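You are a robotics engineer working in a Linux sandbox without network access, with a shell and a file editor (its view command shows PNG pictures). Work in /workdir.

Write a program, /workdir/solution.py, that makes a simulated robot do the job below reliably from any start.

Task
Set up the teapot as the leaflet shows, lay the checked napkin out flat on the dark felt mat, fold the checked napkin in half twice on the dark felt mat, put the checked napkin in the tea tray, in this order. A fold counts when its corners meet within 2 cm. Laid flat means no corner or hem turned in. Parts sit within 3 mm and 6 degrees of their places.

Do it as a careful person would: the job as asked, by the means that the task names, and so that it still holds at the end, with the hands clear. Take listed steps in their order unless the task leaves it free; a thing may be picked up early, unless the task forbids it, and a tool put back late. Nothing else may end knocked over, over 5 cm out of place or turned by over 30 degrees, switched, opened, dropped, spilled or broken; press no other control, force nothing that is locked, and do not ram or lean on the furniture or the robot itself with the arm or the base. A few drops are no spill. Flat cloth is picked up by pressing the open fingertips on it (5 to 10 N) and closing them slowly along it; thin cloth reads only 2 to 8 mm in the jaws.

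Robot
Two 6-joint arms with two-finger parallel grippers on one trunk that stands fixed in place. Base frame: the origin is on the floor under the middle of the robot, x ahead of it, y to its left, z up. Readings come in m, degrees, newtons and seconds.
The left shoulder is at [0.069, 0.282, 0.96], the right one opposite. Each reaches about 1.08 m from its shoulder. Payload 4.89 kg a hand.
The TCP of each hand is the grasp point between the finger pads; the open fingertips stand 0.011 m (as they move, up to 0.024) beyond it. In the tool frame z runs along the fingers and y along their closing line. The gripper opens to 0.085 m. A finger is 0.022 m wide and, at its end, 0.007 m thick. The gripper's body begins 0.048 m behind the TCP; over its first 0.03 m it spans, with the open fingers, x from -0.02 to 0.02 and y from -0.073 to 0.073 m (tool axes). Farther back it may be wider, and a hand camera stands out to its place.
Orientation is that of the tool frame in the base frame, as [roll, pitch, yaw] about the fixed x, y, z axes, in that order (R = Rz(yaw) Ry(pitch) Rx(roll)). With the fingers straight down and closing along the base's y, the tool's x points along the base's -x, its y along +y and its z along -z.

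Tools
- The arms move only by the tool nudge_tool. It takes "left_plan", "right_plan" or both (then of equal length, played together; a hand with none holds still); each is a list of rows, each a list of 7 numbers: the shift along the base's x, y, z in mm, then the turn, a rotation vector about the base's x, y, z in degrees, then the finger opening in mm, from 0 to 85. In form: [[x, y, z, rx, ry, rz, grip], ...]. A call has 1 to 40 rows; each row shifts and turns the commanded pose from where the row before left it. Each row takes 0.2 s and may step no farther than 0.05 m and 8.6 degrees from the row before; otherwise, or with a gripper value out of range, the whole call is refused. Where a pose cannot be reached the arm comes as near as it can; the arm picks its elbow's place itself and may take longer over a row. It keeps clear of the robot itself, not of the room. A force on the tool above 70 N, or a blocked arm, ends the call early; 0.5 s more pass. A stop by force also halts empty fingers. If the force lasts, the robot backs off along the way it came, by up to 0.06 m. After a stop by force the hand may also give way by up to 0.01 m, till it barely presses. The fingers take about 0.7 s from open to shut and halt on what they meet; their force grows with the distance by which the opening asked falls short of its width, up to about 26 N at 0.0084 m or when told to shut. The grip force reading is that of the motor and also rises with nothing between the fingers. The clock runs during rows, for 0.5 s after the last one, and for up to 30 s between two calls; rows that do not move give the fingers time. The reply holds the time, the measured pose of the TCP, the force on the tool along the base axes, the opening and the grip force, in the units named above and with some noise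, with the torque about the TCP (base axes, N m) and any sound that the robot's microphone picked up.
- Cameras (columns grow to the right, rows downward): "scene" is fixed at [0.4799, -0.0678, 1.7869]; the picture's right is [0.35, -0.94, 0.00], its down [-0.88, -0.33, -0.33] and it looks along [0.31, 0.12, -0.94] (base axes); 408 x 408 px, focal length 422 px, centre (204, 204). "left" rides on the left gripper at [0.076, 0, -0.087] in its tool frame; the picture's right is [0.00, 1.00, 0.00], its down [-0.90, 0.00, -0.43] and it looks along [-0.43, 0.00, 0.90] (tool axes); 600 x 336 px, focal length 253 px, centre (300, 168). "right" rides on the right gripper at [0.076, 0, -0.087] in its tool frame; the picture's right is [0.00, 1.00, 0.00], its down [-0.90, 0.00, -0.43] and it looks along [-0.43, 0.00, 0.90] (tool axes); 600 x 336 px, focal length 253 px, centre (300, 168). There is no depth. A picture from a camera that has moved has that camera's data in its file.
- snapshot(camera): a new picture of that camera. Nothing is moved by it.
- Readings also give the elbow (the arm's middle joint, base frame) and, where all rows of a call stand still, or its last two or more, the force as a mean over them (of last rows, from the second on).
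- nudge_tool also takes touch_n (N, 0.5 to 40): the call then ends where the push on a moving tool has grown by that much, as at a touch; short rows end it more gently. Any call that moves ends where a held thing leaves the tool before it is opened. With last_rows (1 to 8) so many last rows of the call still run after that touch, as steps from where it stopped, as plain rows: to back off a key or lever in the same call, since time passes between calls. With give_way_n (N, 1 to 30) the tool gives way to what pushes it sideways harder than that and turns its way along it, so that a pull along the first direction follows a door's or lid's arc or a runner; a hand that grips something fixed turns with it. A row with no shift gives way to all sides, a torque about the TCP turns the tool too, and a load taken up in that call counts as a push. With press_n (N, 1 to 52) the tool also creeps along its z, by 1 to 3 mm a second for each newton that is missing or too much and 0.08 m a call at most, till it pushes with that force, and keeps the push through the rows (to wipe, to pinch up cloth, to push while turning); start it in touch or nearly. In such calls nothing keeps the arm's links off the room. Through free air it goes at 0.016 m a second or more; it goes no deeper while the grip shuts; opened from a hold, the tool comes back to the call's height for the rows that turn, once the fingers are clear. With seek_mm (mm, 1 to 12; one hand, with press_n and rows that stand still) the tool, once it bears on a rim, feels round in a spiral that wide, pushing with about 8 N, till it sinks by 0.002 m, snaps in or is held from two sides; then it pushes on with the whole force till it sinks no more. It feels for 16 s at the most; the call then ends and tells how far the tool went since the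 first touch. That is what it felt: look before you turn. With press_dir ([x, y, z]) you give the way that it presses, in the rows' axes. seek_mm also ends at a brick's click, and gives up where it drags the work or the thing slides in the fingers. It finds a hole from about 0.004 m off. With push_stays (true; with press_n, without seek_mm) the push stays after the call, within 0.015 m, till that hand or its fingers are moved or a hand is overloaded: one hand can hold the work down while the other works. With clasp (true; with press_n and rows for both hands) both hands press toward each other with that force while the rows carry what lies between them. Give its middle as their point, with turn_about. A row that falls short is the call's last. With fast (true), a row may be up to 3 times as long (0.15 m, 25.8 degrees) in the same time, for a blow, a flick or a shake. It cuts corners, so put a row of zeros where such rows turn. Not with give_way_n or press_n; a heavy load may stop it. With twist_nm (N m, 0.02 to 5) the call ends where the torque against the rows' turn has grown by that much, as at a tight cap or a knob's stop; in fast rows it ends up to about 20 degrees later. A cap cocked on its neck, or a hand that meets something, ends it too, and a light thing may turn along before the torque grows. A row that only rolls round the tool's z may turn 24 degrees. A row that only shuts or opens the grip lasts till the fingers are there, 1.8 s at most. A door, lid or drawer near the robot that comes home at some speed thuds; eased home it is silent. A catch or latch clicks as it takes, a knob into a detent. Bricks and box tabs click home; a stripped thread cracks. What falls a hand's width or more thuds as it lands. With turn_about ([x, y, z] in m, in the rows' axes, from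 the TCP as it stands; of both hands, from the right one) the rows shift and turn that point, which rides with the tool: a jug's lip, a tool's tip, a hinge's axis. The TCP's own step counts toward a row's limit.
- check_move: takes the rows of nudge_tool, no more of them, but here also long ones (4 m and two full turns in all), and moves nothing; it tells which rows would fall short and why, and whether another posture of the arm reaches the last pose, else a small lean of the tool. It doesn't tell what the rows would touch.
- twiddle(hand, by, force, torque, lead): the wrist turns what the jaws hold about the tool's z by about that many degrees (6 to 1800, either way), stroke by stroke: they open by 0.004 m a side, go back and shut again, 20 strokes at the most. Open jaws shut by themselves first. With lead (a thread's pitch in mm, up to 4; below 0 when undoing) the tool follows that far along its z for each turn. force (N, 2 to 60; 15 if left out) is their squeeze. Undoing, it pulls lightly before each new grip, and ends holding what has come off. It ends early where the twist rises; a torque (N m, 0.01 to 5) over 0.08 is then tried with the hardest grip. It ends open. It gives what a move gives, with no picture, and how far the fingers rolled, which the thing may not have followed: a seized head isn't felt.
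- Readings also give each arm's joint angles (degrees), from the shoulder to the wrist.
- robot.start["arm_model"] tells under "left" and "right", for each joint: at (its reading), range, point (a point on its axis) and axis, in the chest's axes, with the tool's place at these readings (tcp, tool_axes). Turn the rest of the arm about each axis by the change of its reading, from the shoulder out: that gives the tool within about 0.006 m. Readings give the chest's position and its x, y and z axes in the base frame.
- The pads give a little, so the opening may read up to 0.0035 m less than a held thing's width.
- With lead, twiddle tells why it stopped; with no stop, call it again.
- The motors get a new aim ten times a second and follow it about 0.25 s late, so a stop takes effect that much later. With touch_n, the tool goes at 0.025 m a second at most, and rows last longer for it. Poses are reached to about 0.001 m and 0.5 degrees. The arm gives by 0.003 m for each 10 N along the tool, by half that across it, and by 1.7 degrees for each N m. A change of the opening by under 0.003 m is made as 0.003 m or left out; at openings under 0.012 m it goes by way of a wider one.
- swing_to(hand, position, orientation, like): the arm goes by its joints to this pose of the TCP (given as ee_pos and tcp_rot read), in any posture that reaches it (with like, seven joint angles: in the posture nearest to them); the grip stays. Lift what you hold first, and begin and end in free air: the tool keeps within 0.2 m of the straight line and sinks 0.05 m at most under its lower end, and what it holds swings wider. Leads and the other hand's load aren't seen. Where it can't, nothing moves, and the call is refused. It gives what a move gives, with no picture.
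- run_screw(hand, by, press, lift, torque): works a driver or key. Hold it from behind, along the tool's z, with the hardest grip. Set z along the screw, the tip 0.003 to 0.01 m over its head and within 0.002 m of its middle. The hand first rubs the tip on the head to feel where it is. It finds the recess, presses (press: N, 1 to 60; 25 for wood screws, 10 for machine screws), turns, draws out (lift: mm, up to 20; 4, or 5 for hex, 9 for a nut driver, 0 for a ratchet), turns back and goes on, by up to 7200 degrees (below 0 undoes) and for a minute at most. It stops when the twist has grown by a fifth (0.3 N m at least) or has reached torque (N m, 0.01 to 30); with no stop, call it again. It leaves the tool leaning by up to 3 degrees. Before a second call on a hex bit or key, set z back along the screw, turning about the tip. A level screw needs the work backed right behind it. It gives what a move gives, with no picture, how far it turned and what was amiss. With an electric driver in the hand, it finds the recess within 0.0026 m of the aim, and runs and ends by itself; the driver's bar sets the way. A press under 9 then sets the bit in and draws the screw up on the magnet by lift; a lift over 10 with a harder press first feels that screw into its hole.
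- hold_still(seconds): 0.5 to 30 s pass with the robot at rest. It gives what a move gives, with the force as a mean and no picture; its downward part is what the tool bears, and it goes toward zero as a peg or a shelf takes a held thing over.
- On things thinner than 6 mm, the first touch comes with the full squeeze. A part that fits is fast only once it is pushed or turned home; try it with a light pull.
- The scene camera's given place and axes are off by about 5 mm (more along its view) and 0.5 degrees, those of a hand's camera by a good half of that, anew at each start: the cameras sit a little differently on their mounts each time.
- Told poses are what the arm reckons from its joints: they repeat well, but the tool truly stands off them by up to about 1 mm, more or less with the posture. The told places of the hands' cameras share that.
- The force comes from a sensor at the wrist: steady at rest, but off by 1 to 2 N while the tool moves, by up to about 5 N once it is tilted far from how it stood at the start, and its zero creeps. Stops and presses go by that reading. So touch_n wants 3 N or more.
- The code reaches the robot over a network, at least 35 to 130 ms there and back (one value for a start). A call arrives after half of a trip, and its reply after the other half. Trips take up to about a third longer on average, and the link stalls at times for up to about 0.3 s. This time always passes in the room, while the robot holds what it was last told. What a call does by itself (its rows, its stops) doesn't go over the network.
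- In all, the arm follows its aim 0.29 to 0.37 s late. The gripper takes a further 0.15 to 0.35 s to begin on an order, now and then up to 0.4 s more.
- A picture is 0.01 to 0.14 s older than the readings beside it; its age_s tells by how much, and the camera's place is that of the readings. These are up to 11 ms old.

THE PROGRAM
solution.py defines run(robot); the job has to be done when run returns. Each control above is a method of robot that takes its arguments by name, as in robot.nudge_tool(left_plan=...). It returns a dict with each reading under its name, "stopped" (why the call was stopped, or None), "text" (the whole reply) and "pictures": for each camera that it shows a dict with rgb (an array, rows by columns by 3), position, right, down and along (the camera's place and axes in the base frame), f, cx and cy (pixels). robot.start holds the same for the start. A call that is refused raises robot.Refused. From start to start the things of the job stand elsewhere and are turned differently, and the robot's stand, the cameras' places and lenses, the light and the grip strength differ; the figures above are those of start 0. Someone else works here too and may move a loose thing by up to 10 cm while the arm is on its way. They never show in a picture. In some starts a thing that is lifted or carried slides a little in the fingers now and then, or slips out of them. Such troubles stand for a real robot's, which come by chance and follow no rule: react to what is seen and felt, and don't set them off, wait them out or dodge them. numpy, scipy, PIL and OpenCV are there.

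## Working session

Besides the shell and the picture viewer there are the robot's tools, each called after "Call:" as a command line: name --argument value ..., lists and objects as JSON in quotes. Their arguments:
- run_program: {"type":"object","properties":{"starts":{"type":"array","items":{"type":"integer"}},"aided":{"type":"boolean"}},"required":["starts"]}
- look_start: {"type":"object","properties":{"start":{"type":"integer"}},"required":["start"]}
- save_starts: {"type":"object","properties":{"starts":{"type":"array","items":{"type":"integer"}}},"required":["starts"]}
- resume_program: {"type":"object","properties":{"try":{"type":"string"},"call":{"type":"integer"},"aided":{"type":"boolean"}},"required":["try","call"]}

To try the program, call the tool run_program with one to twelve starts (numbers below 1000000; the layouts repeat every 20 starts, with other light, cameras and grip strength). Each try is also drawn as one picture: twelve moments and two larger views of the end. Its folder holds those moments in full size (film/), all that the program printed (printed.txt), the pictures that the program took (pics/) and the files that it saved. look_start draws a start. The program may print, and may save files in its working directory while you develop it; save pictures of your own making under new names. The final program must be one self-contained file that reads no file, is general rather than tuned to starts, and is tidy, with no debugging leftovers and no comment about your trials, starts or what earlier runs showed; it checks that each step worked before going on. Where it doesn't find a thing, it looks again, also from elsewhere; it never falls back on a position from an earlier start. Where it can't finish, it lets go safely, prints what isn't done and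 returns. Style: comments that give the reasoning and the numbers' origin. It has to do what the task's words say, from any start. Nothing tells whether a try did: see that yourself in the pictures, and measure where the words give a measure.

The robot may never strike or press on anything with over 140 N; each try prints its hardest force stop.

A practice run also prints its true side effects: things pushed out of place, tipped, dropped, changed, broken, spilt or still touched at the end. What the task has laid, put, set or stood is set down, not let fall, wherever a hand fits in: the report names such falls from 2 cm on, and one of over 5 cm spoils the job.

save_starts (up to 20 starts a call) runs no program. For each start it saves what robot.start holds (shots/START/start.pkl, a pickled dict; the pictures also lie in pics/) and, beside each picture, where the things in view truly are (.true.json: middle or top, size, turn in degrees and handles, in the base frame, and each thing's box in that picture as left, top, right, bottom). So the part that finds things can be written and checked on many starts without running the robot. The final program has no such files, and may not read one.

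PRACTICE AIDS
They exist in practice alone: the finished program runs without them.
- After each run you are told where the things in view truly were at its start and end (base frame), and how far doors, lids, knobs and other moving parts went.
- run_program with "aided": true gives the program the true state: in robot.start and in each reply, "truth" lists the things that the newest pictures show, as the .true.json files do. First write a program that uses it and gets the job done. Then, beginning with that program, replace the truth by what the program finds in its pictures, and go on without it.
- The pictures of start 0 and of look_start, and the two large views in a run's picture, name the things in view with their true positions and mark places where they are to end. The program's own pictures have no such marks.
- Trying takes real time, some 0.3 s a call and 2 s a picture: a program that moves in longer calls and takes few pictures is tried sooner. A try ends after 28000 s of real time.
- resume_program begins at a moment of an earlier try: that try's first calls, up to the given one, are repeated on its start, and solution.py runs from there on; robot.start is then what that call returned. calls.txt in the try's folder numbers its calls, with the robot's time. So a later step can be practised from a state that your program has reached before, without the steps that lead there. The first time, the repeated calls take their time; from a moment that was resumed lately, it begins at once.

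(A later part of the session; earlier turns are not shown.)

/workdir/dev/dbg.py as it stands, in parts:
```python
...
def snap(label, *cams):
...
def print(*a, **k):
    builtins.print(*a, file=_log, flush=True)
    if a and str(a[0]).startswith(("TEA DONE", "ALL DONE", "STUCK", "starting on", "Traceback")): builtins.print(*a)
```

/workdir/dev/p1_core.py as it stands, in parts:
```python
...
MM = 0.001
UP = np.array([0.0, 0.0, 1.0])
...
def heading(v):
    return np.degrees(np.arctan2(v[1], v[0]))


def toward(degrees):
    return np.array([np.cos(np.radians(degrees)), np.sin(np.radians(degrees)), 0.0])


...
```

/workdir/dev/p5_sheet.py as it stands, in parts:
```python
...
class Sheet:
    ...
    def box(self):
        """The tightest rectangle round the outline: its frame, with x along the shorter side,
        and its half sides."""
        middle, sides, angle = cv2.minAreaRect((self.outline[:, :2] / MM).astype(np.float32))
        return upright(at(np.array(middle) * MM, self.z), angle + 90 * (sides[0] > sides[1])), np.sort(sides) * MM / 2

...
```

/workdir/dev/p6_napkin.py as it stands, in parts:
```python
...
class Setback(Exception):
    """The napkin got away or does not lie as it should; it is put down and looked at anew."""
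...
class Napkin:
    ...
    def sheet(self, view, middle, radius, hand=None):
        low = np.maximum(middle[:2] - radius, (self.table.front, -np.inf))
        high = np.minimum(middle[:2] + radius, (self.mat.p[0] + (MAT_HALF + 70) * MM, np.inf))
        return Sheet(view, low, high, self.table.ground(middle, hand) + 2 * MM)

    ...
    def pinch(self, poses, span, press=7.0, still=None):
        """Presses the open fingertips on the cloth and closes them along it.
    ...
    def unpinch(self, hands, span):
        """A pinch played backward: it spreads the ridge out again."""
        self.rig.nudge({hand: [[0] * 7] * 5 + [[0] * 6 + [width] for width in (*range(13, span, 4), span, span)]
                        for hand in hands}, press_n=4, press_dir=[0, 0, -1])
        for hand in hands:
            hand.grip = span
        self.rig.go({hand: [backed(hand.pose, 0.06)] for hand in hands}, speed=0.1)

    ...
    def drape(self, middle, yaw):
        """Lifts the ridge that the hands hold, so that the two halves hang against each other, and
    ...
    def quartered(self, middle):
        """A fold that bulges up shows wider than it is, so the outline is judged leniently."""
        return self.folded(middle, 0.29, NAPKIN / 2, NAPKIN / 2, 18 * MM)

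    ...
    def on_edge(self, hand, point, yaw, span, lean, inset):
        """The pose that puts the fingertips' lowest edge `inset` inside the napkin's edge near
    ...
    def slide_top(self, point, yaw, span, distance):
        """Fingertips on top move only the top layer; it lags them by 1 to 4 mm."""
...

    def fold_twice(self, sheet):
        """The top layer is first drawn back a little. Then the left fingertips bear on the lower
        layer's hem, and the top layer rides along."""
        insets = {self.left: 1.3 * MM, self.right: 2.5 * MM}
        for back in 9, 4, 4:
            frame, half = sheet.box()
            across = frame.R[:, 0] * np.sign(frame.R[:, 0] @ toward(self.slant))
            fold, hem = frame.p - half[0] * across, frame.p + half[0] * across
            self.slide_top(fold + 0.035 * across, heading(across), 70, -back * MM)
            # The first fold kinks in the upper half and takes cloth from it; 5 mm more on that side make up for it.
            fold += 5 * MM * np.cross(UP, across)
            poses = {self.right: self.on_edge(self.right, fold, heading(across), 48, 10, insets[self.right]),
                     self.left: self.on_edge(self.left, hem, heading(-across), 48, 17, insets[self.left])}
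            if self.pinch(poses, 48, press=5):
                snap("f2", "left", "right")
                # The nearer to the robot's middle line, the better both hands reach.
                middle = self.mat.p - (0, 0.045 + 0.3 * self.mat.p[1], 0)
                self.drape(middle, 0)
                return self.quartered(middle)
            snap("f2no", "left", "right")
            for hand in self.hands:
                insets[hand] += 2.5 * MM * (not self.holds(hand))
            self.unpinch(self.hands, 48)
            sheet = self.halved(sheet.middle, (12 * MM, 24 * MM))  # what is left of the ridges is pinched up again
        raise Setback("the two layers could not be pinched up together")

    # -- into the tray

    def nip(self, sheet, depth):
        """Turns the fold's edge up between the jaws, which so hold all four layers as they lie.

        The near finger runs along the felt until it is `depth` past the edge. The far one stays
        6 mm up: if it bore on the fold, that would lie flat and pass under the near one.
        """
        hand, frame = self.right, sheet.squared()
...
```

View /workdir/v/a.png

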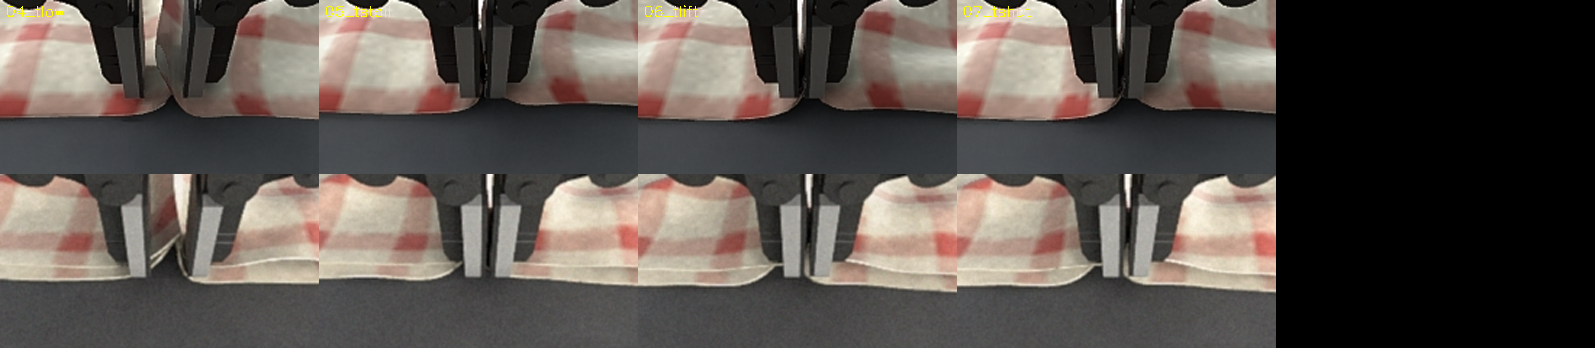

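```bash
cd /workdir/dev; python - <<'EOT'
s=open('p6_napkin.py').read()
a=s.index('    def fold_twice(self, sheet):'); b=s.index('    # -- into the tray')
s=s[:a]+'''    def fold_twice(self, sheet):
        """The top layer is first drawn back a little, so that the left fingertips bear on both hems.
        At the right hand the lower layer follows by the first fold."""
        frame, half = sheet.box()
        across = frame.R[:, 0] * np.sign(frame.R[:, 0] @ toward(self.slant))
        fold, hem = frame.p - half[0] * across, frame.p + half[0] * across
        self.slide_top(fold + 0.035 * across, heading(across), 70, -9 * MM)
        # The first fold kinks in the upper half and takes cloth from it; 5 mm more on that side make up for it.
        bites = {self.right: (fold + 5 * MM * np.cross(UP, across), heading(across), 48, 10, 5.5 * MM),
                 self.left: (hem, heading(-across), 48, 17, 1.5 * MM)}
        hands = list(bites)
        # Both hems read over 2.2 mm; a ridge that reads under 1.8 mm lies at the pads' very end.
        for least in (1.8, 2.2), (1.8, 2.2), (1.4, 1.9):
            if len(hands) < 2 or self.left.grip == 0:
                self.unpinch(hands, 48)
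            self.pinch({hand: self.on_edge(hand, *bites[hand]) for hand in hands}, 48, press=5)
            snap("f2", "left", "right")
            hands = [hand for hand, width in zip(bites, least) if hand.opening < width]
            if not hands:
                # The nearer to the robot's middle line, the better both hands reach.
                middle = self.mat.p - (0, 0.045 + 0.3 * self.mat.p[1], 0)
                self.drape(middle, 0)
                return self.quartered(middle)
        raise Setback("the two layers could not be pinched up together")

'''+s[b:]
open('p6_napkin.py','w').write(s)
EOT
python brief.py 082 110 100 101 103 107 108 111 104 109; grep -n "pot\|Tea\|TEA\|put\|again" /workdir/runs/082_start110/log.txt | head -60
```

```text
110 : <TEA DONE 483.3> sl2.0 kite0.361 sr2.0 tip0.242 sl2.4 [11]0.807/12OUTb[1,3,3,0] [11]0.807/12OUTb[1,3,3,0] [12]0.961/6b[1,2,8,0] [13]0.971/5OUTb[1,2,14,0] [14]0.963/4b[2,1,17,0] [15]0.972/7b[0,2,10,0] [16]0.953/7b[2,2,32,0] [16]0.953/7b[2,2,32,0] [17]0.941/5OUTb[2,2,3,0] [17]0.941/5OUTb[2,2,3,0] [18]0.963/6b[1,1,12,0] [19]0.972/7b[1,1,13,0] [20]0.958/8b[1,1,12,0] [21]0.963/4b[1,1,30,0] <AGAIN: it does not come out flat> sl1.6 kite0.357 sr2.0 tip0.235 sl10.4 sl4.4 <STUCK TimeUp()>
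100 : <TEA DONE 409.6> sl2.4 kite0.332 sr2.1 tip0.236 sl6.3 sl2.1 [12]0.797/24b[0,1,0,0] [12]0.797/24b[0,1,0,0] [13]0.968/6b[0,0,0,0] [14]0.967/8b[0,1,0,0] sl2.1+r2.1 F[16]141x284=>8(z5) sr1.8+l2.4 F[22]143x143=>13(z10) sh5,3c0.343 F[23]140x142=>13(z5) sh1,2c0.345 sr3.8 sh5,2c0.35 F[27]140x144=>10(z12) sh4,2c0.345 <ALL DONE 847.0>
101 : <TEA DONE 355.8> sl2.8 kite0.31 sr2.1 tip0.246 sl2.1 [11]0.844/35b[1,1,0,0] [11]0.844/35b[1,1,0,0] [12]0.965/8b[1,0,0,0] [13]0.965/8b[0,0,0,0] sl2.1+r2.1 F[15]140x282=>6(z4) sr2.4+l3.2 F[21]141x143=>8(z7) sh3,1c0.343 F[22]141x144=>11(z6) sh0,2c0.341 sr3.8 sh2,-0c0.342 F[26]140x142=>7(z10) sh2,1c0.339 <ALL DONE 747.0>
103 : <TEA DONE 328.8> sl2.0 kite0.327 sr2.0 tip0.243 sl2.0 [11]0.844/16b[1,2,0,0] [11]0.844/16b[1,2,0,0] [12]0.972/10b[0,1,0,0] [13]0.973/10b[0,1,0,0] sl2.0+r2.0 F[15]141x282=>7(z5) sr1.7+l2.8 F[21]143x151=>17(z10) sh4,15c0.345 F[22]140x151=>16(z8) sh2,12c0.348 sr3.9 sh5,9c0.354 F[26]142x149=>11(z12) sh4,8c0.35 <ALL DONE 705.4>
107 : <TEA DONE 364.3> sl2.4 kite0.317 sr2.7 tip0.222 sl2.0 [11]0.813/32b[0,2,5,0] [11]0.813/32b[0,2,5,0] [12]0.961/4b[0,3,8,0] [13]0.966/9b[0,2,0,0] sl2.4+r2.0 F[15]142x280=>19(z19) sr2.7+l4.4 F[21]141x144=>9(z2) sh3,2c0.342 F[22]141x144=>10(z2) sh-1,2c0.338 sr5.3 sh2,2c0.345 F[26]141x144=>7(z5) sh2,1c0.338 <ALL DONE 769.6>
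108 : <TEA DONE 355.2> sl2.0 kite0.323 sr2.0 tip0.239 sl2.0 [11]0.836/38b[1,2,0,0] [11]0.836/38b[1,2,0,0] [12]0.962/11b[0,2,0,0] [13]0.961/12b[0,2,0,0] sl2.0+r2.0 F[15]141x281=>15(z15) sr2.0+l3.2 F[21]146x146=>14(z8) sh9,5c0.35 F[22]141x145=>15(z6) sh2,4c0.351 sr3.6 sh4,5c0.347 F[26]143x145=>10(z10) sh3,6c0.347 <ALL DONE 754.9>
111 : <TEA DONE 322.8> sl2.3 kite0.338 sr2.3 tip0.235 sl2.0 [11]0.802/29b[1,13,0,0] [11]0.802/29b[1,13,0,0] [12]0.952/10b[0,11,0,0] [12]0.952/10b[0,11,0,0] [13]0.958/11b[0,12,0,0] [14]0.958/9b[0,5,0,0] sl2.0+r2.0 F[16]140x283=>12(z7) sr2.3+l3.1 F[22]142x143=>11(z8) sh4,1c0.35 F[23]141x143=>16(z9) sh2,2c0.347 sr4.3 sh5,2c0.347 F[27]142x143=>12(z13) sh4,0c0.339 <ALL DONE 745.8>
104 : <TEA DONE 322.2> sl2.3 kite0.303 sr2.0 tip0.211 sl2.0 [11]0.743/50b[0,1,0,0] [11]0.743/50b[0,1,0,0] [12]0.948/12b[0,2,0,0] [12]0.948/12b[0,2,0,0] [13]0.956/12b[0,1,0,0] [14]0.955/11b[0,1,0,0] [15]0.958/10b[0,0,1,0] [15]0.958/10b[0,0,1,0] sl2.0+r2.0 F[18]141x279=>12(z13) sr1.7+l2.3 F[24]149x153=>24(z6) sh4,14c0.345 F[25]144x152=>26(z5) sh1,10c0.343 sr1.7 F[27]145x153=>26(z7) sh4,11c0.344 F[28]145x152=>30(z5) sh4,9c0.35 sr2.0 sh14,3c0.298 F[31]142x156=>26(z8) sh13,5c0.329 F[32]143x145=>26(z6) sh2,3c0.343 sr1.7 F[34]144x146=>27(z8) sh6,3c0.351 F[35]145x146=>28(z5) sh0,3c0.342 sr1.7 F[37]144x144=>28(z8) sh4,3c0.352 F[38]144x146=>30(z5) sh0,3c0.34 sr2.0 sh12,2c0.337 F[41]142x153=>25(z8) <AGAIN: the folded napkin could not be> sl0.0 sl1.7 kite0.256 sr2.0 tip0.135 <AGAIN: it did not open into a triangl> <STUCK TimeUp()>
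109 : <TEA DONE 297.1> sl1.5 sl2.4 kite0.299 sr2.1 tip0.227 sl0.0 sl0.0 sl2.1 [14]0.735/29b[0,2,0,0] [14]0.735/29b[0,2,0,0] [15]0.958/10b[1,2,0,0] [16]0.956/10b[1,2,0,0] sl2.1+r2.1 F[18]144x281=>9(z3) sr2.1+l2.1 F[24]143x149=>24(z5) sh6,19c0.302 <AGAIN: the folded napkin could not be> sl1.2 sl0.0 sl0.9 <AGAIN: a corner could not be pinched > sr2.1 <AGAIN: no corner was to be had as it > sl2.1 kite0.314 sr2.4 tip0.229 sl1.5 sl2.1 [41]0.691/29b[5,0,0,0] [41]0.691/29b[5,0,0,0] [42]0.973/6b[3,0,0,2] [43]0.973/5b[2,0,0,1] sl2.1+r2.1 <STUCK TimeUp()>
50:measure teapot None 0.55
51:measure teapot None 0.55
52:measure teapot None 0.55
53:measure teapot None 0.55
54:measure teapot None 0.55
55:measure teapot [0.9325 0.0034 0.7419] -88.515 0.612 0.957
56:measure teapot [0.9333 0.002  0.7437] -87.989 0.749 0.943
57:take teapot right 25.887 15 6.8 None
58:refit teapot [-1.6164 -0.5784  0.1886] [-0.6538 -0.2001 -4.4469] 0.871
59:refit teapot [-19.5887  -0.5605  -5.8871] [ 1.4707 10.499  -6.2316] 0.618
61:insert teapot gap 0.741 tilt 0.303 slack 0.109
62:measure teapot [ 0.9685 -0.3608  0.7969] -98.724 0.751 0.919
63:sits teapot [-2.26   -0.0647  0.6895] 8.842 0.751
64:refit teapot [ 0.6028 -0.6802  0.5003] [-0.6164 -0.2904 -0.2117] 0.884
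65:take teapot right 3.726 5 6.0 None
66:refit teapot [-0.9442  1.4463 -0.6567] [-0.1228  0.3259 -2.3135] 0.884
67:refit teapot [-0.1555 -0.1334 -0.2307] [-0.07    0.2316 -0.1561] 0.825
69:insert teapot gap 0.264 tilt 0.21 slack 0.026
70:measure teapot [ 0.9693 -0.3613  0.7969] -89.396 0.525 0.863
71:sits teapot [-1.4944 -0.5303  0.6619] 0.485 0.525
76:follow teapot [-0.3169  0.3227  0.    ] 0.0 0.847
84:follow teapot [-1.3482 -0.8294  0.    ] 0.0 0.779
88:measure teapot lid [ 0.8611 -0.1523  0.7426] -0.002 0.696 0.933
89:take teapot lid right 18.473 5 17.6 None
90:refit teapot lid [0.1104 0.1765 1.0247] [-0.048   0.7689 -0.    ] 0.971
91:refit teapot lid [ 0.1956 -1.577   0.0556] [-0.872  -3.6131  0.    ] 0.676
92:follow teapot [-2.0785 -0.7232  0.    ] 0.0 0.75
93:insert teapot lid gap 3.298 tilt 0.185 slack 0.004
94:refit teapot lid [-0.5083  0.5446 -1.1609] [-0.0224  0.6712 -0.    ] 0.891
95:sits teapot lid [-0.4659  0.9181  2.1391] 0 0.672
96:TEA DONE 483.3
147:starting on the napkin again: it does not come out flat
```

```bash
cd /workdir/dev; cat p4_tea.py
```

```text
# ---------------------------------------------------------------- setting up the teapot

class Step:
    """One panel of the leaflet. Lengths in mm.

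    on, seat: what the part goes on and how far above that its foot ends; entry: how far above
    the seat it first meets an edge; width: what the jaws read on it; tips: how far above its
    foot the lowest corner of the fingertips goes; lean: the most that the tool may lean at the
    seat; turns: the turns against the warmer that are right, if it is not round.
    """

    def __init__(self, on, seat, entry, width, tips, lean, turns=None):
        self.on, self.seat, self.entry, self.width = on, seat * MM, entry * MM, width
        self.tips, self.lean, self.turns = tips * MM, lean, turns


STEPS = {GLASS: Step(WARMER, seat=6, entry=3, width=46.8, tips=4.5, lean=20),
         TEALIGHT: Step(GLASS, seat=3, entry=10, width=38, tips=8, lean=20),
         CROSS: Step(WARMER, seat=35.5, entry=8.5, width=4, tips=3, lean=25, turns=(0, 90, 180, 270)),
         POT: Step(WARMER, seat=49.5, entry=0.5, width=6.5, tips=70.5, lean=15, turns=(-90,)),
         INFUSER: Step(POT, seat=25.5, entry=50.5, width=55, tips=49.5, lean=25),
         LID: Step(INFUSER, seat=53, entry=7, width=17, tips=16.5, lean=25)}
PLAY = 16.0        # the jaws open this much wider than the part, mm
LOOK = 55 * MM     # a picture from this far back shows the whole part clear of the fingers
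CARRY = 10 * MM    # how high things are carried where the way is free


class Grasp:
    """A way to take a part: the tool's pose in the part's frame."""

    def __init__(self, thing, pose, yaw, lean, side=0):
        step = STEPS[thing]
        self.thing, self.yaw, self.lean, self.side = thing, yaw, lean, side
        point = (step.tips + 11 * MM * abs(np.sin(np.radians(lean))) * (thing is not POT)) * UP
        if thing is CROSS:  # by one arm, clear of the two that cross it
            point = point - 22 * MM * toward(yaw) * (-1 if lean < 0 else 1)
        if thing is POT:  # the belly is wider than the jaws, so by the rim, one finger inside
            point = point + 26.3 * MM * side * toward(yaw + 90)
        level = upright(pose.p, pose.yaw)
        self.tool = level.inverse() @ tips_at(pose.p + point, step.width, yaw, lean)

    def at(self, pose):
        return upright(pose.p, pose.yaw) @ self.tool

    def again(self, pose, planned):
        """The same grasp on the part as it was measured from close by."""
        turn = wrap(pose.yaw - planned.yaw, 90) if self.thing is CROSS else 0
        return Grasp(self.thing, pose, self.yaw + turn, self.lean, self.side)


def backed(pose, distance=LOOK):
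    return pose.moved(-distance * pose.R[:, 2])


def about(pose):
    """The pose and those near it where a part may have caught on an edge."""
    return [pose.moved(shift) for shift in shifts_within(4.5, 4.5, 9, step=1.5) if shift[2] > -4 * MM]


def outline_points(thing):
    """Points round a thing's foot, for carrying it clear of others."""
    return np.concatenate([circle(r / MM, 0, 12 if r > 15 * MM else 4) + (x, y, 0) for x, y, r, _ in thing.posts])


class TeaSet:
    """Builds the set up in the leaflet's order. Only the right arm reaches the warmer."""

    def __init__(self, table):
        self.table, self.rig, self.place = table, table.rig, table.place
        self.seated = [WARMER]

    def set_up(self):
        self.measure_warmer()
        for thing in PARTS:
            for _ in range(10):  # a part takes one move, or up to three with relays; the rest are second tries
                if self.move(*self.approach(thing)):
                    self.seated.append(thing)
                    break
            else:
                raise Stuck(f"the {thing.name} is not in its place")
        self.table.park()

    def overlook(self, point, aside=0):
        """The right hand's picture of what lies under `point`, from the robot's side."""
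        hand = self.rig.right
        yaw = heading(point - hand.base) + aside
        hand.set_grip(OPEN)
        self.table.travel(hand, reachable(hand, (backed(tips_at(point - 0.02 * toward(yaw), OPEN, yaw, lean), 0.04)
                                                 for lean in (10, 15, 20, 25))))
        return hand.view()

    def measure_warmer(self):
        if WARMER not in self.place:
            raise Stuck("the warmer is not to be seen")
        rough = self.place[WARMER]
        for aside in (0, 25, -25):
            view = self.overlook(rough.p + 0.05 * UP, aside)
            found = self.table.measure(WARMER, view, rough.p, 0.03)
            if found:
                # The notches, found by trying them all round, say how the cross and the spout lie.
                points, tangents = segments(WARMER.bars, 3)
                turns = [upright(found.p, yaw) for yaw in np.arange(-45, 45, 1.0)]
                scores = [view.edge_strength(*view.normals(turn.out(points)[None], tangents @ turn.R.T), 0.7).mean()
                          for turn in turns]
                self.place[WARMER] = WARMER.fit(view, turns[int(np.argmax(scores))], (2, 2, 2, 0, 0, 1), reaches=(2, 1.5, 1.5))[0]
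                note("warmer", self.place[WARMER].p, self.place[WARMER].yaw, np.sort(scores)[[-1, -8]])
                return
        raise Stuck("the warmer is not to be made out")

    def seat(self, thing, turn=0.0):
        step = STEPS[thing]
        return upright(self.place[step.on].p + step.seat * UP, self.place[WARMER].yaw + turn)

    def sits(self, thing, pose):
        """Within 2 mm and 4 degrees, which leaves 1 mm and 2 degrees for the error of measuring.
        Heights are measured less well, but a part that has caught on an edge stands 3 mm higher or more."""
        seat, turns = self.seat(thing), STEPS[thing].turns
        askew = min(abs(wrap(pose.yaw - seat.yaw - turn)) for turn in turns) if turns else 0
        note("sits", thing.name, (pose.p - seat.p) / MM, askew, pose.tilt)
        return apart(pose.p, seat.p) < 2 * MM and -4 * MM < pose.p[2] - seat.p[2] < 2.5 * MM and max(askew, pose.tilt) < 4

    # -- planning

    def grasps(self, thing, hand, without=None):
        """The grasps that this hand reaches with room to spare, the best first."""
        pose = self.place[thing]
        step, azimuth = STEPS[thing], heading(pose.p - hand.base)
        yaws = wrap(pose.yaw + np.arange(0, 360, 90)) if thing is CROSS else wrap(azimuth + np.arange(-150, 151, 15))
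        points = gripper_points(step.width + PLAY)
        skip = [thing, without] + [other for other in self.seated if other is not WARMER or thing not in (GLASS, TEALIGHT)]
        posts, ground = self.table.posts(skip), self.table.ground(pose.p, hand)
        found = []
        for yaw, lean, side in itertools.product(yaws, range(0, 41, 5), (1, -1) if thing is POT else (0,)):
            # Leaning only serves the reach, so it is always away from the robot.
            lean *= 1 if abs(wrap(yaw - azimuth)) <= 90 else -1
            grasp = Grasp(thing, pose, yaw, lean, side)
            goal = grasp.at(pose)
            if hand.reaches(goal, goal.raised(0.02), backed(goal)) and abs(lean) <= (30 if thing is POT else 40):
                room = min(self.table.clearance(tool_pose.out(points), posts) for tool_pose in (goal, backed(goal, LOOK / 2)))
                if room > 3 * MM and goal.out(points[-27:])[:, 2].min() > ground + 10 * MM:
                    found.append((abs(lean) / 10 + abs(wrap(yaw - azimuth)) / 60 + 3 * ramp(room, 20 * MM, 0), grasp))
        return [grasp for _, grasp in sorted(found, key=lambda pair: pair[0])]

    def way_in(self, grasp):
        """The part's pose in its seat with which the right arm gets it there in this grasp, or None."""
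        hand, thing = self.rig.right, grasp.thing
        step = STEPS[thing]
        if abs(grasp.lean) > step.lean:
            return None
        turns = step.turns
        if turns is None:
            ahead = heading(self.seat(thing).p - hand.base) - yaw_and_swing(grasp.tool)[0] - self.place[WARMER].yaw
            turns = [ahead] if grasp.lean >= 0 else [ahead + 150, ahead - 150]
        for turn in turns:
            goal = grasp.at(self.seat(thing, turn))
            if hand.reaches(goal, goal.raised(step.entry + 0.01), goal.raised(0.035), spare=8 * MM):
                return self.seat(thing, turn)
        return None

    def relay(self, thing, wanted):
        """(hand, grasp, place): the shortest move of a part to a free place on the mat that `wanted` likes."""
        pose, posts, points = self.place[thing], self.table.posts([thing]), gripper_points(STEPS[thing].width + PLAY)
        options = [(hand, grasp) for hand in self.rig.hands for grasp in self.grasps(thing, hand)[:4]]
        steps = np.arange(-0.12, 0.121, 0.02)
        spots = [self.place[MAT].out((x, y, 0)) for x in steps for y in steps]
        for spot in sorted(spots, key=lambda spot: apart(spot, pose.p)) if options else ():
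            for turn in (0, 45, -45) if thing is POT else (0,):
                goal = upright(spot, pose.yaw + turn)
                if self.table.clearance(goal.out(outline_points(thing)), posts) < 20 * MM or not wanted(goal):
                    continue
                for hand, grasp in sorted(options, key=lambda option: abs(option[1].lean)):
                    goal = upright(at(spot, self.table.level[hand]), goal.yaw)
                    held = grasp.at(goal)
                    if hand.reaches(held, backed(held)) and self.table.clearance(held.out(points), posts) > 10 * MM:
                        return hand, grasp, goal
        return None

    def plan(self, thing):
        """The next move for this part: into its seat, else nearer, else a neighbour out of the way."""
        pose, right = self.place[thing], self.rig.right
        for grasp in self.grasps(thing, right):
            seat = self.way_in(grasp)
            if seat:
                return right, grasp, seat
        move = self.relay(thing, lambda goal: apart(goal.p, right.base) < 0.87 and apart(goal.p, pose.p) > 0.03)
        others = [other for other in PARTS if other is not thing and other in self.place and other not in self.seated]
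        for other in sorted(others, key=lambda other: apart(self.place[other].p, pose.p))[:2]:
            if move:
                break
            points = gripper_points(STEPS[thing].width + PLAY)
            needs = [grasp.at(pose).out(points) for hand in self.rig.hands for grasp in self.grasps(thing, hand, other)[:6]]
            move = self.relay(other, lambda goal: any(self.table.clearance(need, other.posts_at(goal)) > 15 * MM
                                                      for need in needs))
        if not move:
            raise Stuck(f"no hand gets at the {thing.name}")
        return move

    # -- doing

    def find_loose(self):
        """Finds the parts that are still to go in anew: someone may have moved them."""
        self.table.park()
        view = self.table.scene()
        for thing in PARTS:
            if thing not in self.seated and not self.on_warmer(thing) and not self.table.spot(thing, view):
                self.place.pop(thing, None)

    def on_warmer(self, thing):
        return thing in self.place and apart(self.place[thing].p, self.place[WARMER].p) < 0.04

    def approach(self, thing):
        """Plans the next move and brings the hand to where it sees the part lie as planned."""
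        for attempt in range(8):
            if not self.on_warmer(thing) and (attempt == 0 or thing not in self.place):
                self.find_loose()
            if thing not in self.place:
                self.table.search(thing)
            hand, grasp, goal = self.plan(thing)
            part, planned = grasp.thing, self.place[grasp.thing]
            self.table.park(*(other for other in self.rig.hands if other is not hand))
            hand.set_grip(STEPS[part].width + PLAY)
            self.table.travel(hand, backed(grasp.at(planned)))
            view = hand.view()
            if self.on_warmer(part):
                pose = self.table.refit(part, view, about(planned))
            else:
                pose = self.table.measure(part, view, planned.p, 0.025, self.table.ground(planned.p, hand))
            if pose is None:
                del self.place[part]
                self.place.pop(thing, None)
                continue
            self.place[part] = pose
            turn = wrap(pose.yaw - planned.yaw, 90 if part is CROSS else 360) * part.turns
            if apart(pose.p, planned.p) < 10 * MM and abs(turn) < 10:
                return hand, grasp.again(pose, planned), goal
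        raise Stuck(f"the {thing.name} is not to be found")

    def holds(self, hand, thing):
        """The pads give by up to 3.5 mm; empty jaws go on to 9 mm under the width, or shut."""
        width = STEPS[thing].width
        return max(width - 5, 1.5) < hand.opening < width + 4

    def let_go(self, hand, thing):
        hand.set_grip(STEPS[thing].width + 12)
        hand.go(backed(hand.pose, 0.02), speed=0.05)
        hand.go(backed(hand.pose, LOOK - 0.02), speed=0.1, rest=1)

    def in_hand(self, view, thing, held):
        """The part's pose in the tool frame; it shifts as the jaws close, and may slide or swing later.
        The jaws hide so much of the cross that it looks the same swung by 20 degrees. The pot
        hangs by one side of its rim, so it can also sag sideways."""
        swings = (0,) if thing is CROSS else (0, -5, 5, -10, 10, -15, 15, -20, 20)
        sags = (0, -3, 3, -6, 6, -9, 9) if thing is POT else (0,)
        grip = Pose((0, 0, tip_reach(view.opening) - 4 * MM))
        pose = self.table.refit(thing, view, [view.gripper @ grip @ Pose(shift, turned((sag, swing, 0))) @ grip.inverse() @ held
                                              for sag in sags for swing in swings for shift in shifts_within(9, 0, 9, step=1.5)])
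        return held if pose is None else view.gripper.inverse() @ pose

    def follow(self, view, thing, pose):
        """The warmer and the pot stand loose. Measures the upper one anew, past the part that is
        held at `pose`, and lets what sits on it shift along."""
        base = POT if POT in self.seated else WARMER
        old, spread = self.place[base], (2, 2, 0, 0, 0, 2 * (CROSS not in self.seated))  # the cross hides the notches
        others = [(other, self.place[other]) for other in self.seated if other is not base] + [(thing, pose)]
        poses = [upright(old.p + shift, old.yaw + turn * spread[5])
                 for turn in (0, -2, 2, -4, 4) for shift in shifts_within(15, 15, 0, step=1.5)]
        new, share = base.seek(view, poses, spread, others)
        if share < 0.55:
            for far, _ in base.candidates(view, old.p - 0.12, old.p + 0.12, old.p[2], 1):
                new, share = base.seek(view, [near.moved(far.p - old.p) for near in poses], spread, others)
        note("follow", base.name, (new.p - old.p) / MM, new.yaw - old.yaw, share)
        if share > 0.55 and (apart(new.p, old.p) > 0.8 * MM or abs(wrap(new.yaw - old.yaw)) > 0.6):  # else it is noise
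            for other in self.seated[self.seated.index(base):]:
                self.place[other] = new @ upright(old.p, old.yaw).inverse() @ self.place[other]

    def move(self, hand, grasp, goal):
        """Takes a part and puts it at `goal`. Tells whether it then sits in its seat."""
        thing, step = grasp.thing, STEPS[grasp.thing]
        into_seat = apart(goal.p, self.place[WARMER].p) < 0.02
        start = grasp.at(self.place[thing])
        hand.go(backed(start, 0.02), speed=0.1)
        hand.settle(backed(start, 0.02), within=0.5 * MM)
        if not hand.go(start, touch_n=5):
            hand.set_grip(step.width - 9)  # 9 mm short gives the full squeeze
        note("take", thing.name, hand.name, grasp.yaw, grasp.lean, hand.opening, self.rig.reading["stopped"])
        if not self.holds(hand, thing):
            self.let_go(hand, thing)
            return False

        # A steep grip on the pot's rim does not last, so on the mat the pot only skims the felt.
        lift = 3 * MM if thing is POT and not into_seat else CARRY
        hand.go(start.raised(lift), speed=0.04, rest=1)
        held = self.in_hand(hand.view(), thing, grasp.tool.inverse())
        over = grasp.at(goal).raised(lift)
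        self.table.travel(hand, over, held.out(outline_points(thing)), skip=[thing], land=not into_seat)
        if self.holds(hand, thing):
            if into_seat:
                held = self.insert(hand, thing, held, goal.yaw - self.place[WARMER].yaw)
            else:
                hand.go(over.raised(-lift - 3 * MM), speed=0.01, touch_n=4)
        arrived = self.holds(hand, thing)
        last = hand.pose @ held
        self.let_go(hand, thing)
        if arrived and not into_seat:
            self.place[thing] = upright(last.p, last.yaw)
            return False
        pose = self.on_seat(hand, thing, upright(last.p, last.yaw) if arrived else goal) if apart(last.p, goal.p) < 0.03 else None
        if pose is None:
            del self.place[thing]
            return False
        self.place[thing] = pose
        return into_seat and self.sits(thing, pose)

    def on_seat(self, hand, thing, near):
        """Measures a part that has just been let go at about this pose; None if it is not there."""
        if thing is POT:  # end on, as the hand sees it, spout and handle look much alike
            return self.table.measure(thing, self.overlook(near.p + 0.085 * UP), near.p, 0.03)
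        view = hand.view()
        return self.table.refit(thing, view, about(near)) or self.table.measure(thing, view, near.p, 0.03)

    def insert(self, hand, thing, held, turn):
        """Lowers the held part into its seat; where it meets an edge it tries a little to each side.
        Returns the part's pose in the tool frame."""
        step, gaps = STEPS[thing], {}
        for aside in (0, 0), (0, 0), (1.2, 0), (-1.2, 0), (0, 1.2), (0, -1.2), None:
            view = hand.view()
            held = self.in_hand(view, thing, held)
            self.follow(view, thing, view.gripper @ held)
            seat = self.seat(thing, turn).moved(at(aside or min(gaps, key=gaps.get), 0) * MM)
            # A part that has swung in the jaws is held level as far as the arm reaches; its seat does the rest.
            swing = turn_of(hand.pose.R @ held.R @ upright(seat.p, (hand.pose @ held).yaw).R.T)
            goals = [Pose(seat.p, turned(share * swing) @ seat.R) @ held.inverse() for share in (0, 0.25, 0.5, 0.75, 1)]
            goal = max(goals, key=lambda goal: min(hand.slack(goal), hand.slack(goal.raised(step.entry)), 4 * MM))
            above = goal.raised(step.entry + 4 * MM)
            hand.go(above.raised(max(0, hand.pose.p[2] - above.p[2])), above, speed=0.04)
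            hand.settle(above)
            hand.go(goal.raised(-3 * MM), speed=0.01, touch_n=4)
            gaps[aside] = hand.pose.p[2] - goal.p[2]
            note("insert", thing.name, "gap", gaps[aside] / MM, "tilt", (hand.pose @ held).tilt, "slack", hand.slack(above))
            # Heights are known to about 2 mm. The pot has no edge to meet.
            if gaps[aside] < np.clip(step.entry / 2, 2 * MM, 4.3 * MM) or thing is POT or not aside or not self.holds(hand, thing):
                return held
            hand.go(above, speed=0.03, rest=1)
```

```bash
cd /workdir/runs; ls 082_start110 | grep -v "^[0-9]"; cat 082_start110/printed.txt | head; sed -n 50,96p 082_start110/log.txt | cut -c1-160; grep -h "sits teapot \|follow teapot" 082_*/log.txt 075_*/log.txt | grep -v lid | awk '{print}' | cut -c1-70 | head -150 | column -c 200
```

```text
calls.txt
film
film.png
log.txt
pics
printed.txt
solution.py
state.pkl
TEA DONE 483.3
starting on the napkin again: it does not come out flat
STUCK TimeUp()
measure teapot None 0.55
measure teapot None 0.55
measure teapot None 0.55
measure teapot None 0.55
measure teapot None 0.55
measure teapot [0.9325 0.0034 0.7419] -88.515 0.612 0.957
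measure teapot [0.9333 0.002  0.7437] -87.989 0.749 0.943
take teapot right 25.887 15 6.8 None
refit teapot [-1.6164 -0.5784  0.1886] [-0.6538 -0.2001 -4.4469] 0.871
refit teapot [-19.5887  -0.5605  -5.8871] [ 1.4707 10.499  -6.2316] 0.618
follow warmer [-0.5254 -0.2932  0.    ] 0.0 0.875
insert teapot gap 0.741 tilt 0.303 slack 0.109
measure teapot [ 0.9685 -0.3608  0.7969] -98.724 0.751 0.919
sits teapot [-2.26   -0.0647  0.6895] 8.842 0.751
refit teapot [ 0.6028 -0.6802  0.5003] [-0.6164 -0.2904 -0.2117] 0.884
take teapot right 3.726 5 6.0 None
refit teapot [-0.9442  1.4463 -0.6567] [-0.1228  0.3259 -2.3135] 0.884
refit teapot [-0.1555 -0.1334 -0.2307] [-0.07    0.2316 -0.1561] 0.825
follow warmer [-0.7613 -0.1491  0.    ] 0.0 0.942
insert teapot gap 0.264 tilt 0.21 slack 0.026
measure teapot [ 0.9693 -0.3613  0.7969] -89.396 0.525 0.863
sits teapot [-1.4944 -0.5303  0.6619] 0.485 0.525
measure tea infuser [ 0.9408 -0.1458  0.742 ] -0.001 0.759 0.925
take tea infuser right 17.33 10 53.2 None
refit tea infuser [0.5725 0.3788 0.7305] [ 0.3333 -0.7573 -0.    ] 0.917
refit tea infuser [ 0.1012 -0.0072  0.2929] [ 0.0121 -0.2516 -0.    ] 0.901
follow teapot [-0.3169  0.3227  0.    ] 0.0 0.847
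insert tea infuser gap 3.494 tilt 0.282 slack 0.027
refit tea infuser [-2.402  -0.3625 -3.4817] [ 0.2308  0.3635 -0.    ] 0.931
sits tea infuser [-2.1155 -0.5384  0.0221] 0 0.431
refit tea infuser [ 0.2806 -0.129  -0.165 ] [-0.0892 -0.112   0.    ] 0.922
take tea infuser right 3.669 10 53.2 None
refit tea infuser [0.0156 0.0261 0.8112] [-0.0378  0.8718  0.    ] 0.905
refit tea infuser [ 3.5584  0.3814 -1.7837] [ 0.1213 -1.6709 -0.0217] 0.909
follow teapot [-1.3482 -0.8294  0.    ] 0.0 0.779
insert tea infuser gap -0.713 tilt 0.2 slack 0.032
refit tea infuser [-0.6707 -0.4635 -0.2106] [ 0.3493 -0.4936 -0.    ] 0.914
sits tea infuser [-0.4312 -0.1469 -0.9333] 0 0.605
measure teapot lid [ 0.8611 -0.1523  0.7426] -0.002 0.696 0.933
take teapot lid right 18.473 5 17.6 None
refit teapot lid [0.1104 0.1765 1.0247] [-0.048   0.7689 -0.    ] 0.971
refit teapot lid [ 0.1956 -1.577   0.0556] [-0.872  -3.6131  0.    ] 0.676
follow teapot [-2.0785 -0.7232  0.    ] 0.0 0.75
insert teapot lid gap 3.298 tilt 0.185 slack 0.004
refit teapot lid [-0.5083  0.5446 -1.1609] [-0.0224  0.6712 -0.    ] 0.891
sits teapot lid [-0.4659  0.9181  2.1391] 0 0.672
TEA DONE 483.3bash: column: command not found
```

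```bash
cd /workdir/runs; for d in 082_* 075_* 072_*; do echo -n "$d: "; grep -h "^sits teapot \[\|follow teapot\|sits tea infuser\|sits teapot lid" $d/log.txt | python -c "
import sys,re
o=[]
for l in sys.stdin:
    v=[float(x) for x in re.findall(r'-?[\d.]+(?:e-?\d+)?',l)]
    tag='F' if l.startswith('follow') else 'L' if 'lid' in l else 'I' if 'infuser' in l else 'P'
    o.append('%s(%.1f,%.1f%s)'%(tag,v[0],v[1],'' if tag=='F' else ',%.1f'%v[2]))
print(' '.join(o))"; done; grep -n "def refit" -A28 /workdir/dev/p3_table.py; sed -n 1,110p /workdir/dev/p2_things.py
```

```text
082_start100: P(-1.9,-0.5,1.4) P(-0.8,-0.5,2.1) F(1.1,0.6) I(-0.7,0.2,-1.5) F(-1.5,-0.6) L(0.2,0.3,1.3)
082_start101: P(-1.0,0.3,1.0) F(-0.4,0.3) I(0.5,0.4,-1.0) F(-1.3,-0.5) L(0.8,0.9,0.8)
082_start102: P(0.8,-0.9,0.6) F(-0.2,0.2) I(0.9,0.0,-0.4) F(-1.0,-0.0) L(0.8,0.4,0.8)
082_start103: P(-0.8,-0.6,1.2) F(-0.4,0.6) I(-0.4,-0.1,-0.8) F(-1.1,0.0) L(0.3,0.8,0.9)
082_start104: P(-1.0,-0.7,0.8) F(0.2,0.2) I(-0.9,-0.0,-0.4) F(-1.5,0.3) L(0.6,0.3,0.8)
082_start105: P(-0.3,-0.1,0.3) F(-0.3,-0.1) I(-0.0,-0.4,-0.2) F(-1.6,-0.2) L(0.9,0.4,0.5)
082_start106: P(0.5,0.3,0.3) F(-0.1,0.3) I(0.6,0.7,-0.9) F(-0.2,0.0) L(0.5,0.6,1.2)
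082_start107: P(-1.2,-0.3,0.7) F(0.2,0.5) I(-0.3,0.1,-0.6) F(-0.1,-0.2) L(-0.0,0.2,1.0)
082_start108: P(-0.5,-1.2,0.8) F(-0.6,0.3) I(-0.6,0.6,-0.8) F(-1.2,-0.1) L(-0.0,0.1,1.8)
082_start109: P(-1.0,-1.2,0.6) F(0.9,0.6) I(0.3,-0.1,-0.9) F(-0.6,0.2) L(0.5,0.2,1.5)
082_start110: P(-2.3,-0.1,0.7) P(-1.5,-0.5,0.7) F(-0.3,0.3) I(-2.1,-0.5,0.0) F(-1.3,-0.8) I(-0.4,-0.1,-0.9) F(-2.1,-0.7) L(-0.5,0.9,2.1)
082_start111: P(0.1,0.8,1.1) F(0.2,0.1) I(-0.0,0.4,-1.0) F(-0.8,0.1) L(-1.3,0.9,-0.2)
075_start40: P(-1.1,-0.4,0.2) F(0.2,0.4) I(-0.5,0.2,-0.8) F(-0.9,-0.4) L(-0.6,-0.4,1.3)
075_start43: P(-1.0,0.2,1.1) F(0.5,0.1) I(0.1,0.4,-0.9) F(0.1,-0.1) L(0.4,0.2,1.0)
075_start45: 
075_start46: P(-0.6,0.6,0.6) F(-0.1,0.4) I(0.2,0.5,-0.5) F(-0.7,0.1) L(0.4,0.9,1.1)
075_start47: P(-0.3,0.3,0.9) F(0.1,0.0) I(0.0,-0.4,-0.5) F(-0.2,-0.1) L(1.0,-0.1,0.8)
075_start48: P(-0.5,-0.2,0.3) F(-0.0,-0.2) I(0.7,-0.5,-1.1) F(-1.2,-1.0) L(0.0,0.2,1.9)
075_start50: P(0.5,-0.6,0.5) F(0.0,0.1) I(0.6,0.4,-0.6) F(-0.4,0.2) L(0.0,-0.6,0.8)
075_start51: P(-2.1,-0.3,0.6) P(-0.4,0.0,0.9) F(0.7,0.5) I(0.1,0.6,-0.8) F(-0.7,-0.0) L(1.1,0.4,0.7)
075_start53: P(-0.7,-0.3,1.0) F(0.1,0.4) I(-0.3,0.7,-0.9) F(-1.6,0.4) L(-0.1,0.2,2.0)
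075_start54: P(-2.3,-0.9,0.5) P(-1.5,0.3,0.4) F(0.5,0.4) I(-0.3,-0.1,-0.5) F(-1.0,0.0) L(0.3,0.5,0.9)
075_start55: P(-1.3,-1.1,1.1) F(-0.1,0.3) I(-0.2,0.3,-0.7) F(-0.3,0.2) L(0.7,0.4,0.3)
075_start64: P(-1.4,-0.0,0.4) F(0.2,0.4) I(0.9,-0.2,0.1) F(0.3,0.1) L(0.9,0.1,0.4)
072_start25: P(-1.5,0.4,0.8) F(-0.2,0.3) I(0.6,0.1,-0.5) F(-1.2,-0.1) L(-0.1,0.7,1.7)
072_start30: P(0.2,0.5,0.8) F(-0.3,0.6) I(-0.2,0.5,-0.9) F(-1.8,0.0) L(1.1,0.8,0.8)
072_start31: P(-0.2,0.1,0.2) F(0.0,0.4) I(0.6,0.1,-0.3) F(-0.1,0.1) L(0.1,0.2,0.2)
072_start32: P(-0.6,-1.3,1.2) F(-0.8,0.3) I(0.4,-0.4,-0.1) F(0.4,0.0) L(-2.3,0.0,3.0) F(0.3,0.1) L(0.6,0.1,0.2)
072_start34: P(-0.4,0.2,1.1) F(-0.2,-0.5) I(0.2,-0.2,-1.1) F(-0.4,-0.5) L(0.1,0.3,1.1)
072_start36: P(0.5,-0.9,0.9) F(-0.8,0.3) I(1.2,0.1,-0.9) F(-0.4,-0.4) L(-0.2,0.4,1.0)
072_start37: P(0.4,-1.2,0.7) F(-0.3,0.6) I(1.3,0.0,-0.3) F(-0.5,0.2) L(-0.7,1.2,0.1)
072_start38: P(-1.0,-0.4,1.2) F(0.5,0.6) I(-0.6,-0.2,-1.5) F(-1.5,-0.3) L(0.6,0.4,1.6)
072_start39: P(-1.0,-1.0,0.9) F(0.9,0.3) I(1.4,-0.5,-1.5) F(0.0,-0.4) L(0.3,0.3,2.3)
072_start42: P(-1.2,-0.7,0.8) F(0.2,0.4) I(-0.8,0.0,-0.6) F(-1.3,0.0) L(0.9,-0.2,0.7)
072_start44: P(-1.2,0.3,0.6) F(0.5,0.1) I(1.4,0.0,-1.1) F(-1.0,-0.2) L(0.8,0.2,1.2)
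072_start49: P(-1.2,-0.3,1.6) F(0.1,0.4) I(-0.5,-0.6,-1.2) F(-1.7,-0.6) L(1.1,-0.0,1.2)
123:    def refit(self, thing, view, poses):
124-        """The exact pose of a thing that stands about as one of the poses does, or None."""
125-        pose, share = thing.seek(view, poses, (2, 2, 2, 3, 3, 3 * thing.turns), self.others(thing))
126-        note("refit", thing.name, (pose.p - poses[0].p) / MM, turn_of(pose.R @ poses[0].R.T), share)
127-        return pose if share > 0.45 else None
128-
129-    def search(self, thing):
130-        """Looks the table over with the hands' cameras for a part that the scene camera does not show."""
131-        middle = self.place[MAT].p
132-        for hand, aside in ((self.rig.right, 0.0), (self.rig.right, -0.28), (self.rig.left, 0.12), (self.rig.left, 0.35)):
133-            for ahead in (-0.1, 0.08):
134-                spot = middle + (ahead, aside, 0)
135-                self.travel(hand, tool(spot + (-0.05, 0, 0.17), 0, 5))
136-                view = hand.view()
137-                pose = self.measure(thing, view, spot, 0.2, self.ground(spot, hand))
138-                if pose:
139-                    self.place[thing] = pose
140-                    return
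141-            self.park(hand)
142-        raise Stuck(f"the {thing.name} is not to be found")
143-
144-    # -- keeping clear
145-
146-    def posts(self, skip=()):
147-        return np.concatenate([thing.posts_at(pose) for thing, pose in self.place.items() if thing not in skip])
148-
149-    def clearance(self, points, posts):
150-        """Least distance from the points to the posts, or to the leaflet that leans back
151-        from about 8 cm behind the mat."""


# ---------------------------------------------------------------- the things and how to find them
# Sizes are in mm, measured in calibrated close-ups. A thing's frame has its origin in the
# middle of its foot and z up; the pot's x runs toward its handle.

def circle(radius, z, count=24):
    angle = np.arange(count) * 2 * np.pi / count
    return np.c_[radius * np.cos(angle), radius * np.sin(angle), np.full(count, z)] * MM


def rectangle(half_x, half_y, z):
    corners = np.array([(half_x, half_y, z), (-half_x, half_y, z), (-half_x, -half_y, z), (half_x, -half_y, z)])
    return np.stack([corners, np.roll(corners, -1, axis=0)], 1) * MM


def resampled(line, step):
    line = np.array(line, float)
    run = np.r_[0, np.cumsum(np.linalg.norm(np.diff(line, axis=0), axis=1))]
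    return np.stack([np.interp(np.arange(step / 2, run[-1], step), run, column) for column in line.T], 1)


def curve(corners):
    """A smooth (r, z) line through the corners, in steps of 0.05 mm."""
    r, z = np.array(corners, float).T
    heights = np.arange(z[0], z[-1], 0.05)
    return np.c_[CubicSpline(z, r)(heights), heights]


class Thing:
    """The shape and colours of something rigid.

    section: its cut through the axis as (r, z) corners; rings: circular edges (r, z);
    flanks: curved sides as (r, z) lines from the bottom up; tubes: (x, z, radius) lines;
    bars: straight edges; probes: (points, colour, wanted) for the rough search;
    posts: (x, y, radius, top) cylinders that enclose it, for clearance checks.
    """

    def __init__(self, name, probes, posts=(), section=None, rings=(), flanks=(), tubes=(), bars=None,
                 yaws=(0.0,), grid=3.0):
        self.name, self.probes, self.rings, self.bars, self.yaws = name, probes, rings, bars, yaws
        self.grid, self.posts = grid * MM, np.array(posts).reshape(-1, 4) * MM
        self.flanks = [curve(flank) * MM for flank in flanks]
        self.tubes = [resampled(tube, 3.5) * MM for tube in tubes]
        self.solid = np.zeros((200, 140), np.uint8)  # half-millimetre cells, z by r
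        if section is not None:
            cv2.fillPoly(self.solid, [np.round(np.array(section) * 2).astype(np.int32)], 1)
            self.solid = cv2.erode(self.solid, np.ones((3, 3)))
        self.turns = len(yaws) > 1

    def posts_at(self, pose):
        feet = pose.out(self.posts[:, :3] * (1, 1, 0))
        return np.c_[feet[:, :2], self.posts[:, 2], feet[:, 2] + self.posts[:, 3]]

    def blocks(self, points, eye):
        """Which points this thing hides from the eye, all in its own frame."""
        way = points[:, None] + unit(eye - points)[:, None] * np.arange(2, 120, 1.5)[:, None] * MM
        r, z = np.hypot(way[..., 0], way[..., 1]) * 2 / MM, way[..., 2] * 2 / MM
        inside = (z >= 0) & (self.solid[np.clip(z, 0, 199).astype(int), np.minimum(r, 139).astype(int)] > 0)
        for tube in self.tubes:
            for x, height, radius in tube[::2]:
                inside |= np.linalg.norm(way - (x, 0, height), axis=-1) < radius - 1 * MM
        return inside.any(1)

    def edges(self, eye):
        """Points and tangents of the edges and silhouettes that face the eye, in its own frame."""
        found = [] if self.bars is None else [segments(self.bars, int(np.clip(apart(*self.bars[0]) / (4 * MM), 4, 40)))]
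        for radius, z in self.rings:
            points = circle(radius, z, 48)
            found.append((points, unit(np.cross(UP, points))))
        for flank in self.flanks:
            dr, dz = unit(np.gradient(flank, axis=0)).T
            cosine = (flank[:, 0] + dr * (eye[2] - flank[:, 1]) / np.maximum(dz, 1e-3)) / apart(eye, (0, 0))
            real = np.abs(cosine) < 1
            for side in (1, -1) if real.any() else ():
                angle = np.radians(heading(eye)) + side * np.arccos(cosine[real])
                out = np.c_[np.cos(angle), np.sin(angle), 0 * angle]
                points = out * flank[real, :1] + UP * flank[real, 1:]
                tangents = unit(np.cross(out * dz[real, None] - UP * dr[real, None], eye - points))
                run = np.r_[0, np.cumsum(np.linalg.norm(np.diff(points, axis=0), axis=1))]
                spaced = np.unique(run // (3 * MM), return_index=True)[1]
                found.append((points[spaced], tangents[spaced]))
        for tube in self.tubes:
            middle = np.c_[tube[:, 0], 0 * tube[:, 0], tube[:, 1]]
            along = unit(np.gradient(middle, axis=0))
            found += [(middle + side * tube[:, 2:] * unit(np.cross(along, eye - middle)), along) for side in (1, -1)]
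        points, tangents = map(np.concatenate, zip(*found))
        seen = ~self.blocks(points, eye)
        return points[seen], tangents[seen]

    def outline(self, view, pose, others):
        """The edges that show in a picture; `others` are (thing, pose) pairs that may hide some."""
        points, tangents = self.edges(pose.into(view.camera.p))
        seen = view.shows(pose.out(points))
        for thing, place in others:
            seen &= ~thing.blocks(place.into(pose.out(points)), place.into(view.camera.p))
        return points[seen], tangents[seen]

    def fit(self, view, pose, spread, others=(), reaches=(4, 2.5, 1.5, 1.5)):
        """The highlight along a glazed tube passes for its edge, so several turns are tried."""
        turns = (0, -4, 4, -8, 8) if self.tubes and spread[5] else (0,)
        return max((fit_pose(view, lambda now: self.outline(view, now, others), pose @ upright((0, 0, 0), turn), spread, reaches)
                    for turn in turns), key=lambda fit: fit[1])

    def seek(self, view, poses, spread, others=()):
        """Fits from the first of the poses and, if that leaves doubt, from those others that
        have the most edges under them. Returns the best pose and its share, as fit_pose does."""
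        best, best_share = self.fit(view, poses[0], spread, others)
        points, tangents = self.outline(view, poses[0], others)
        if best_share < 0.85 and len(points):
```

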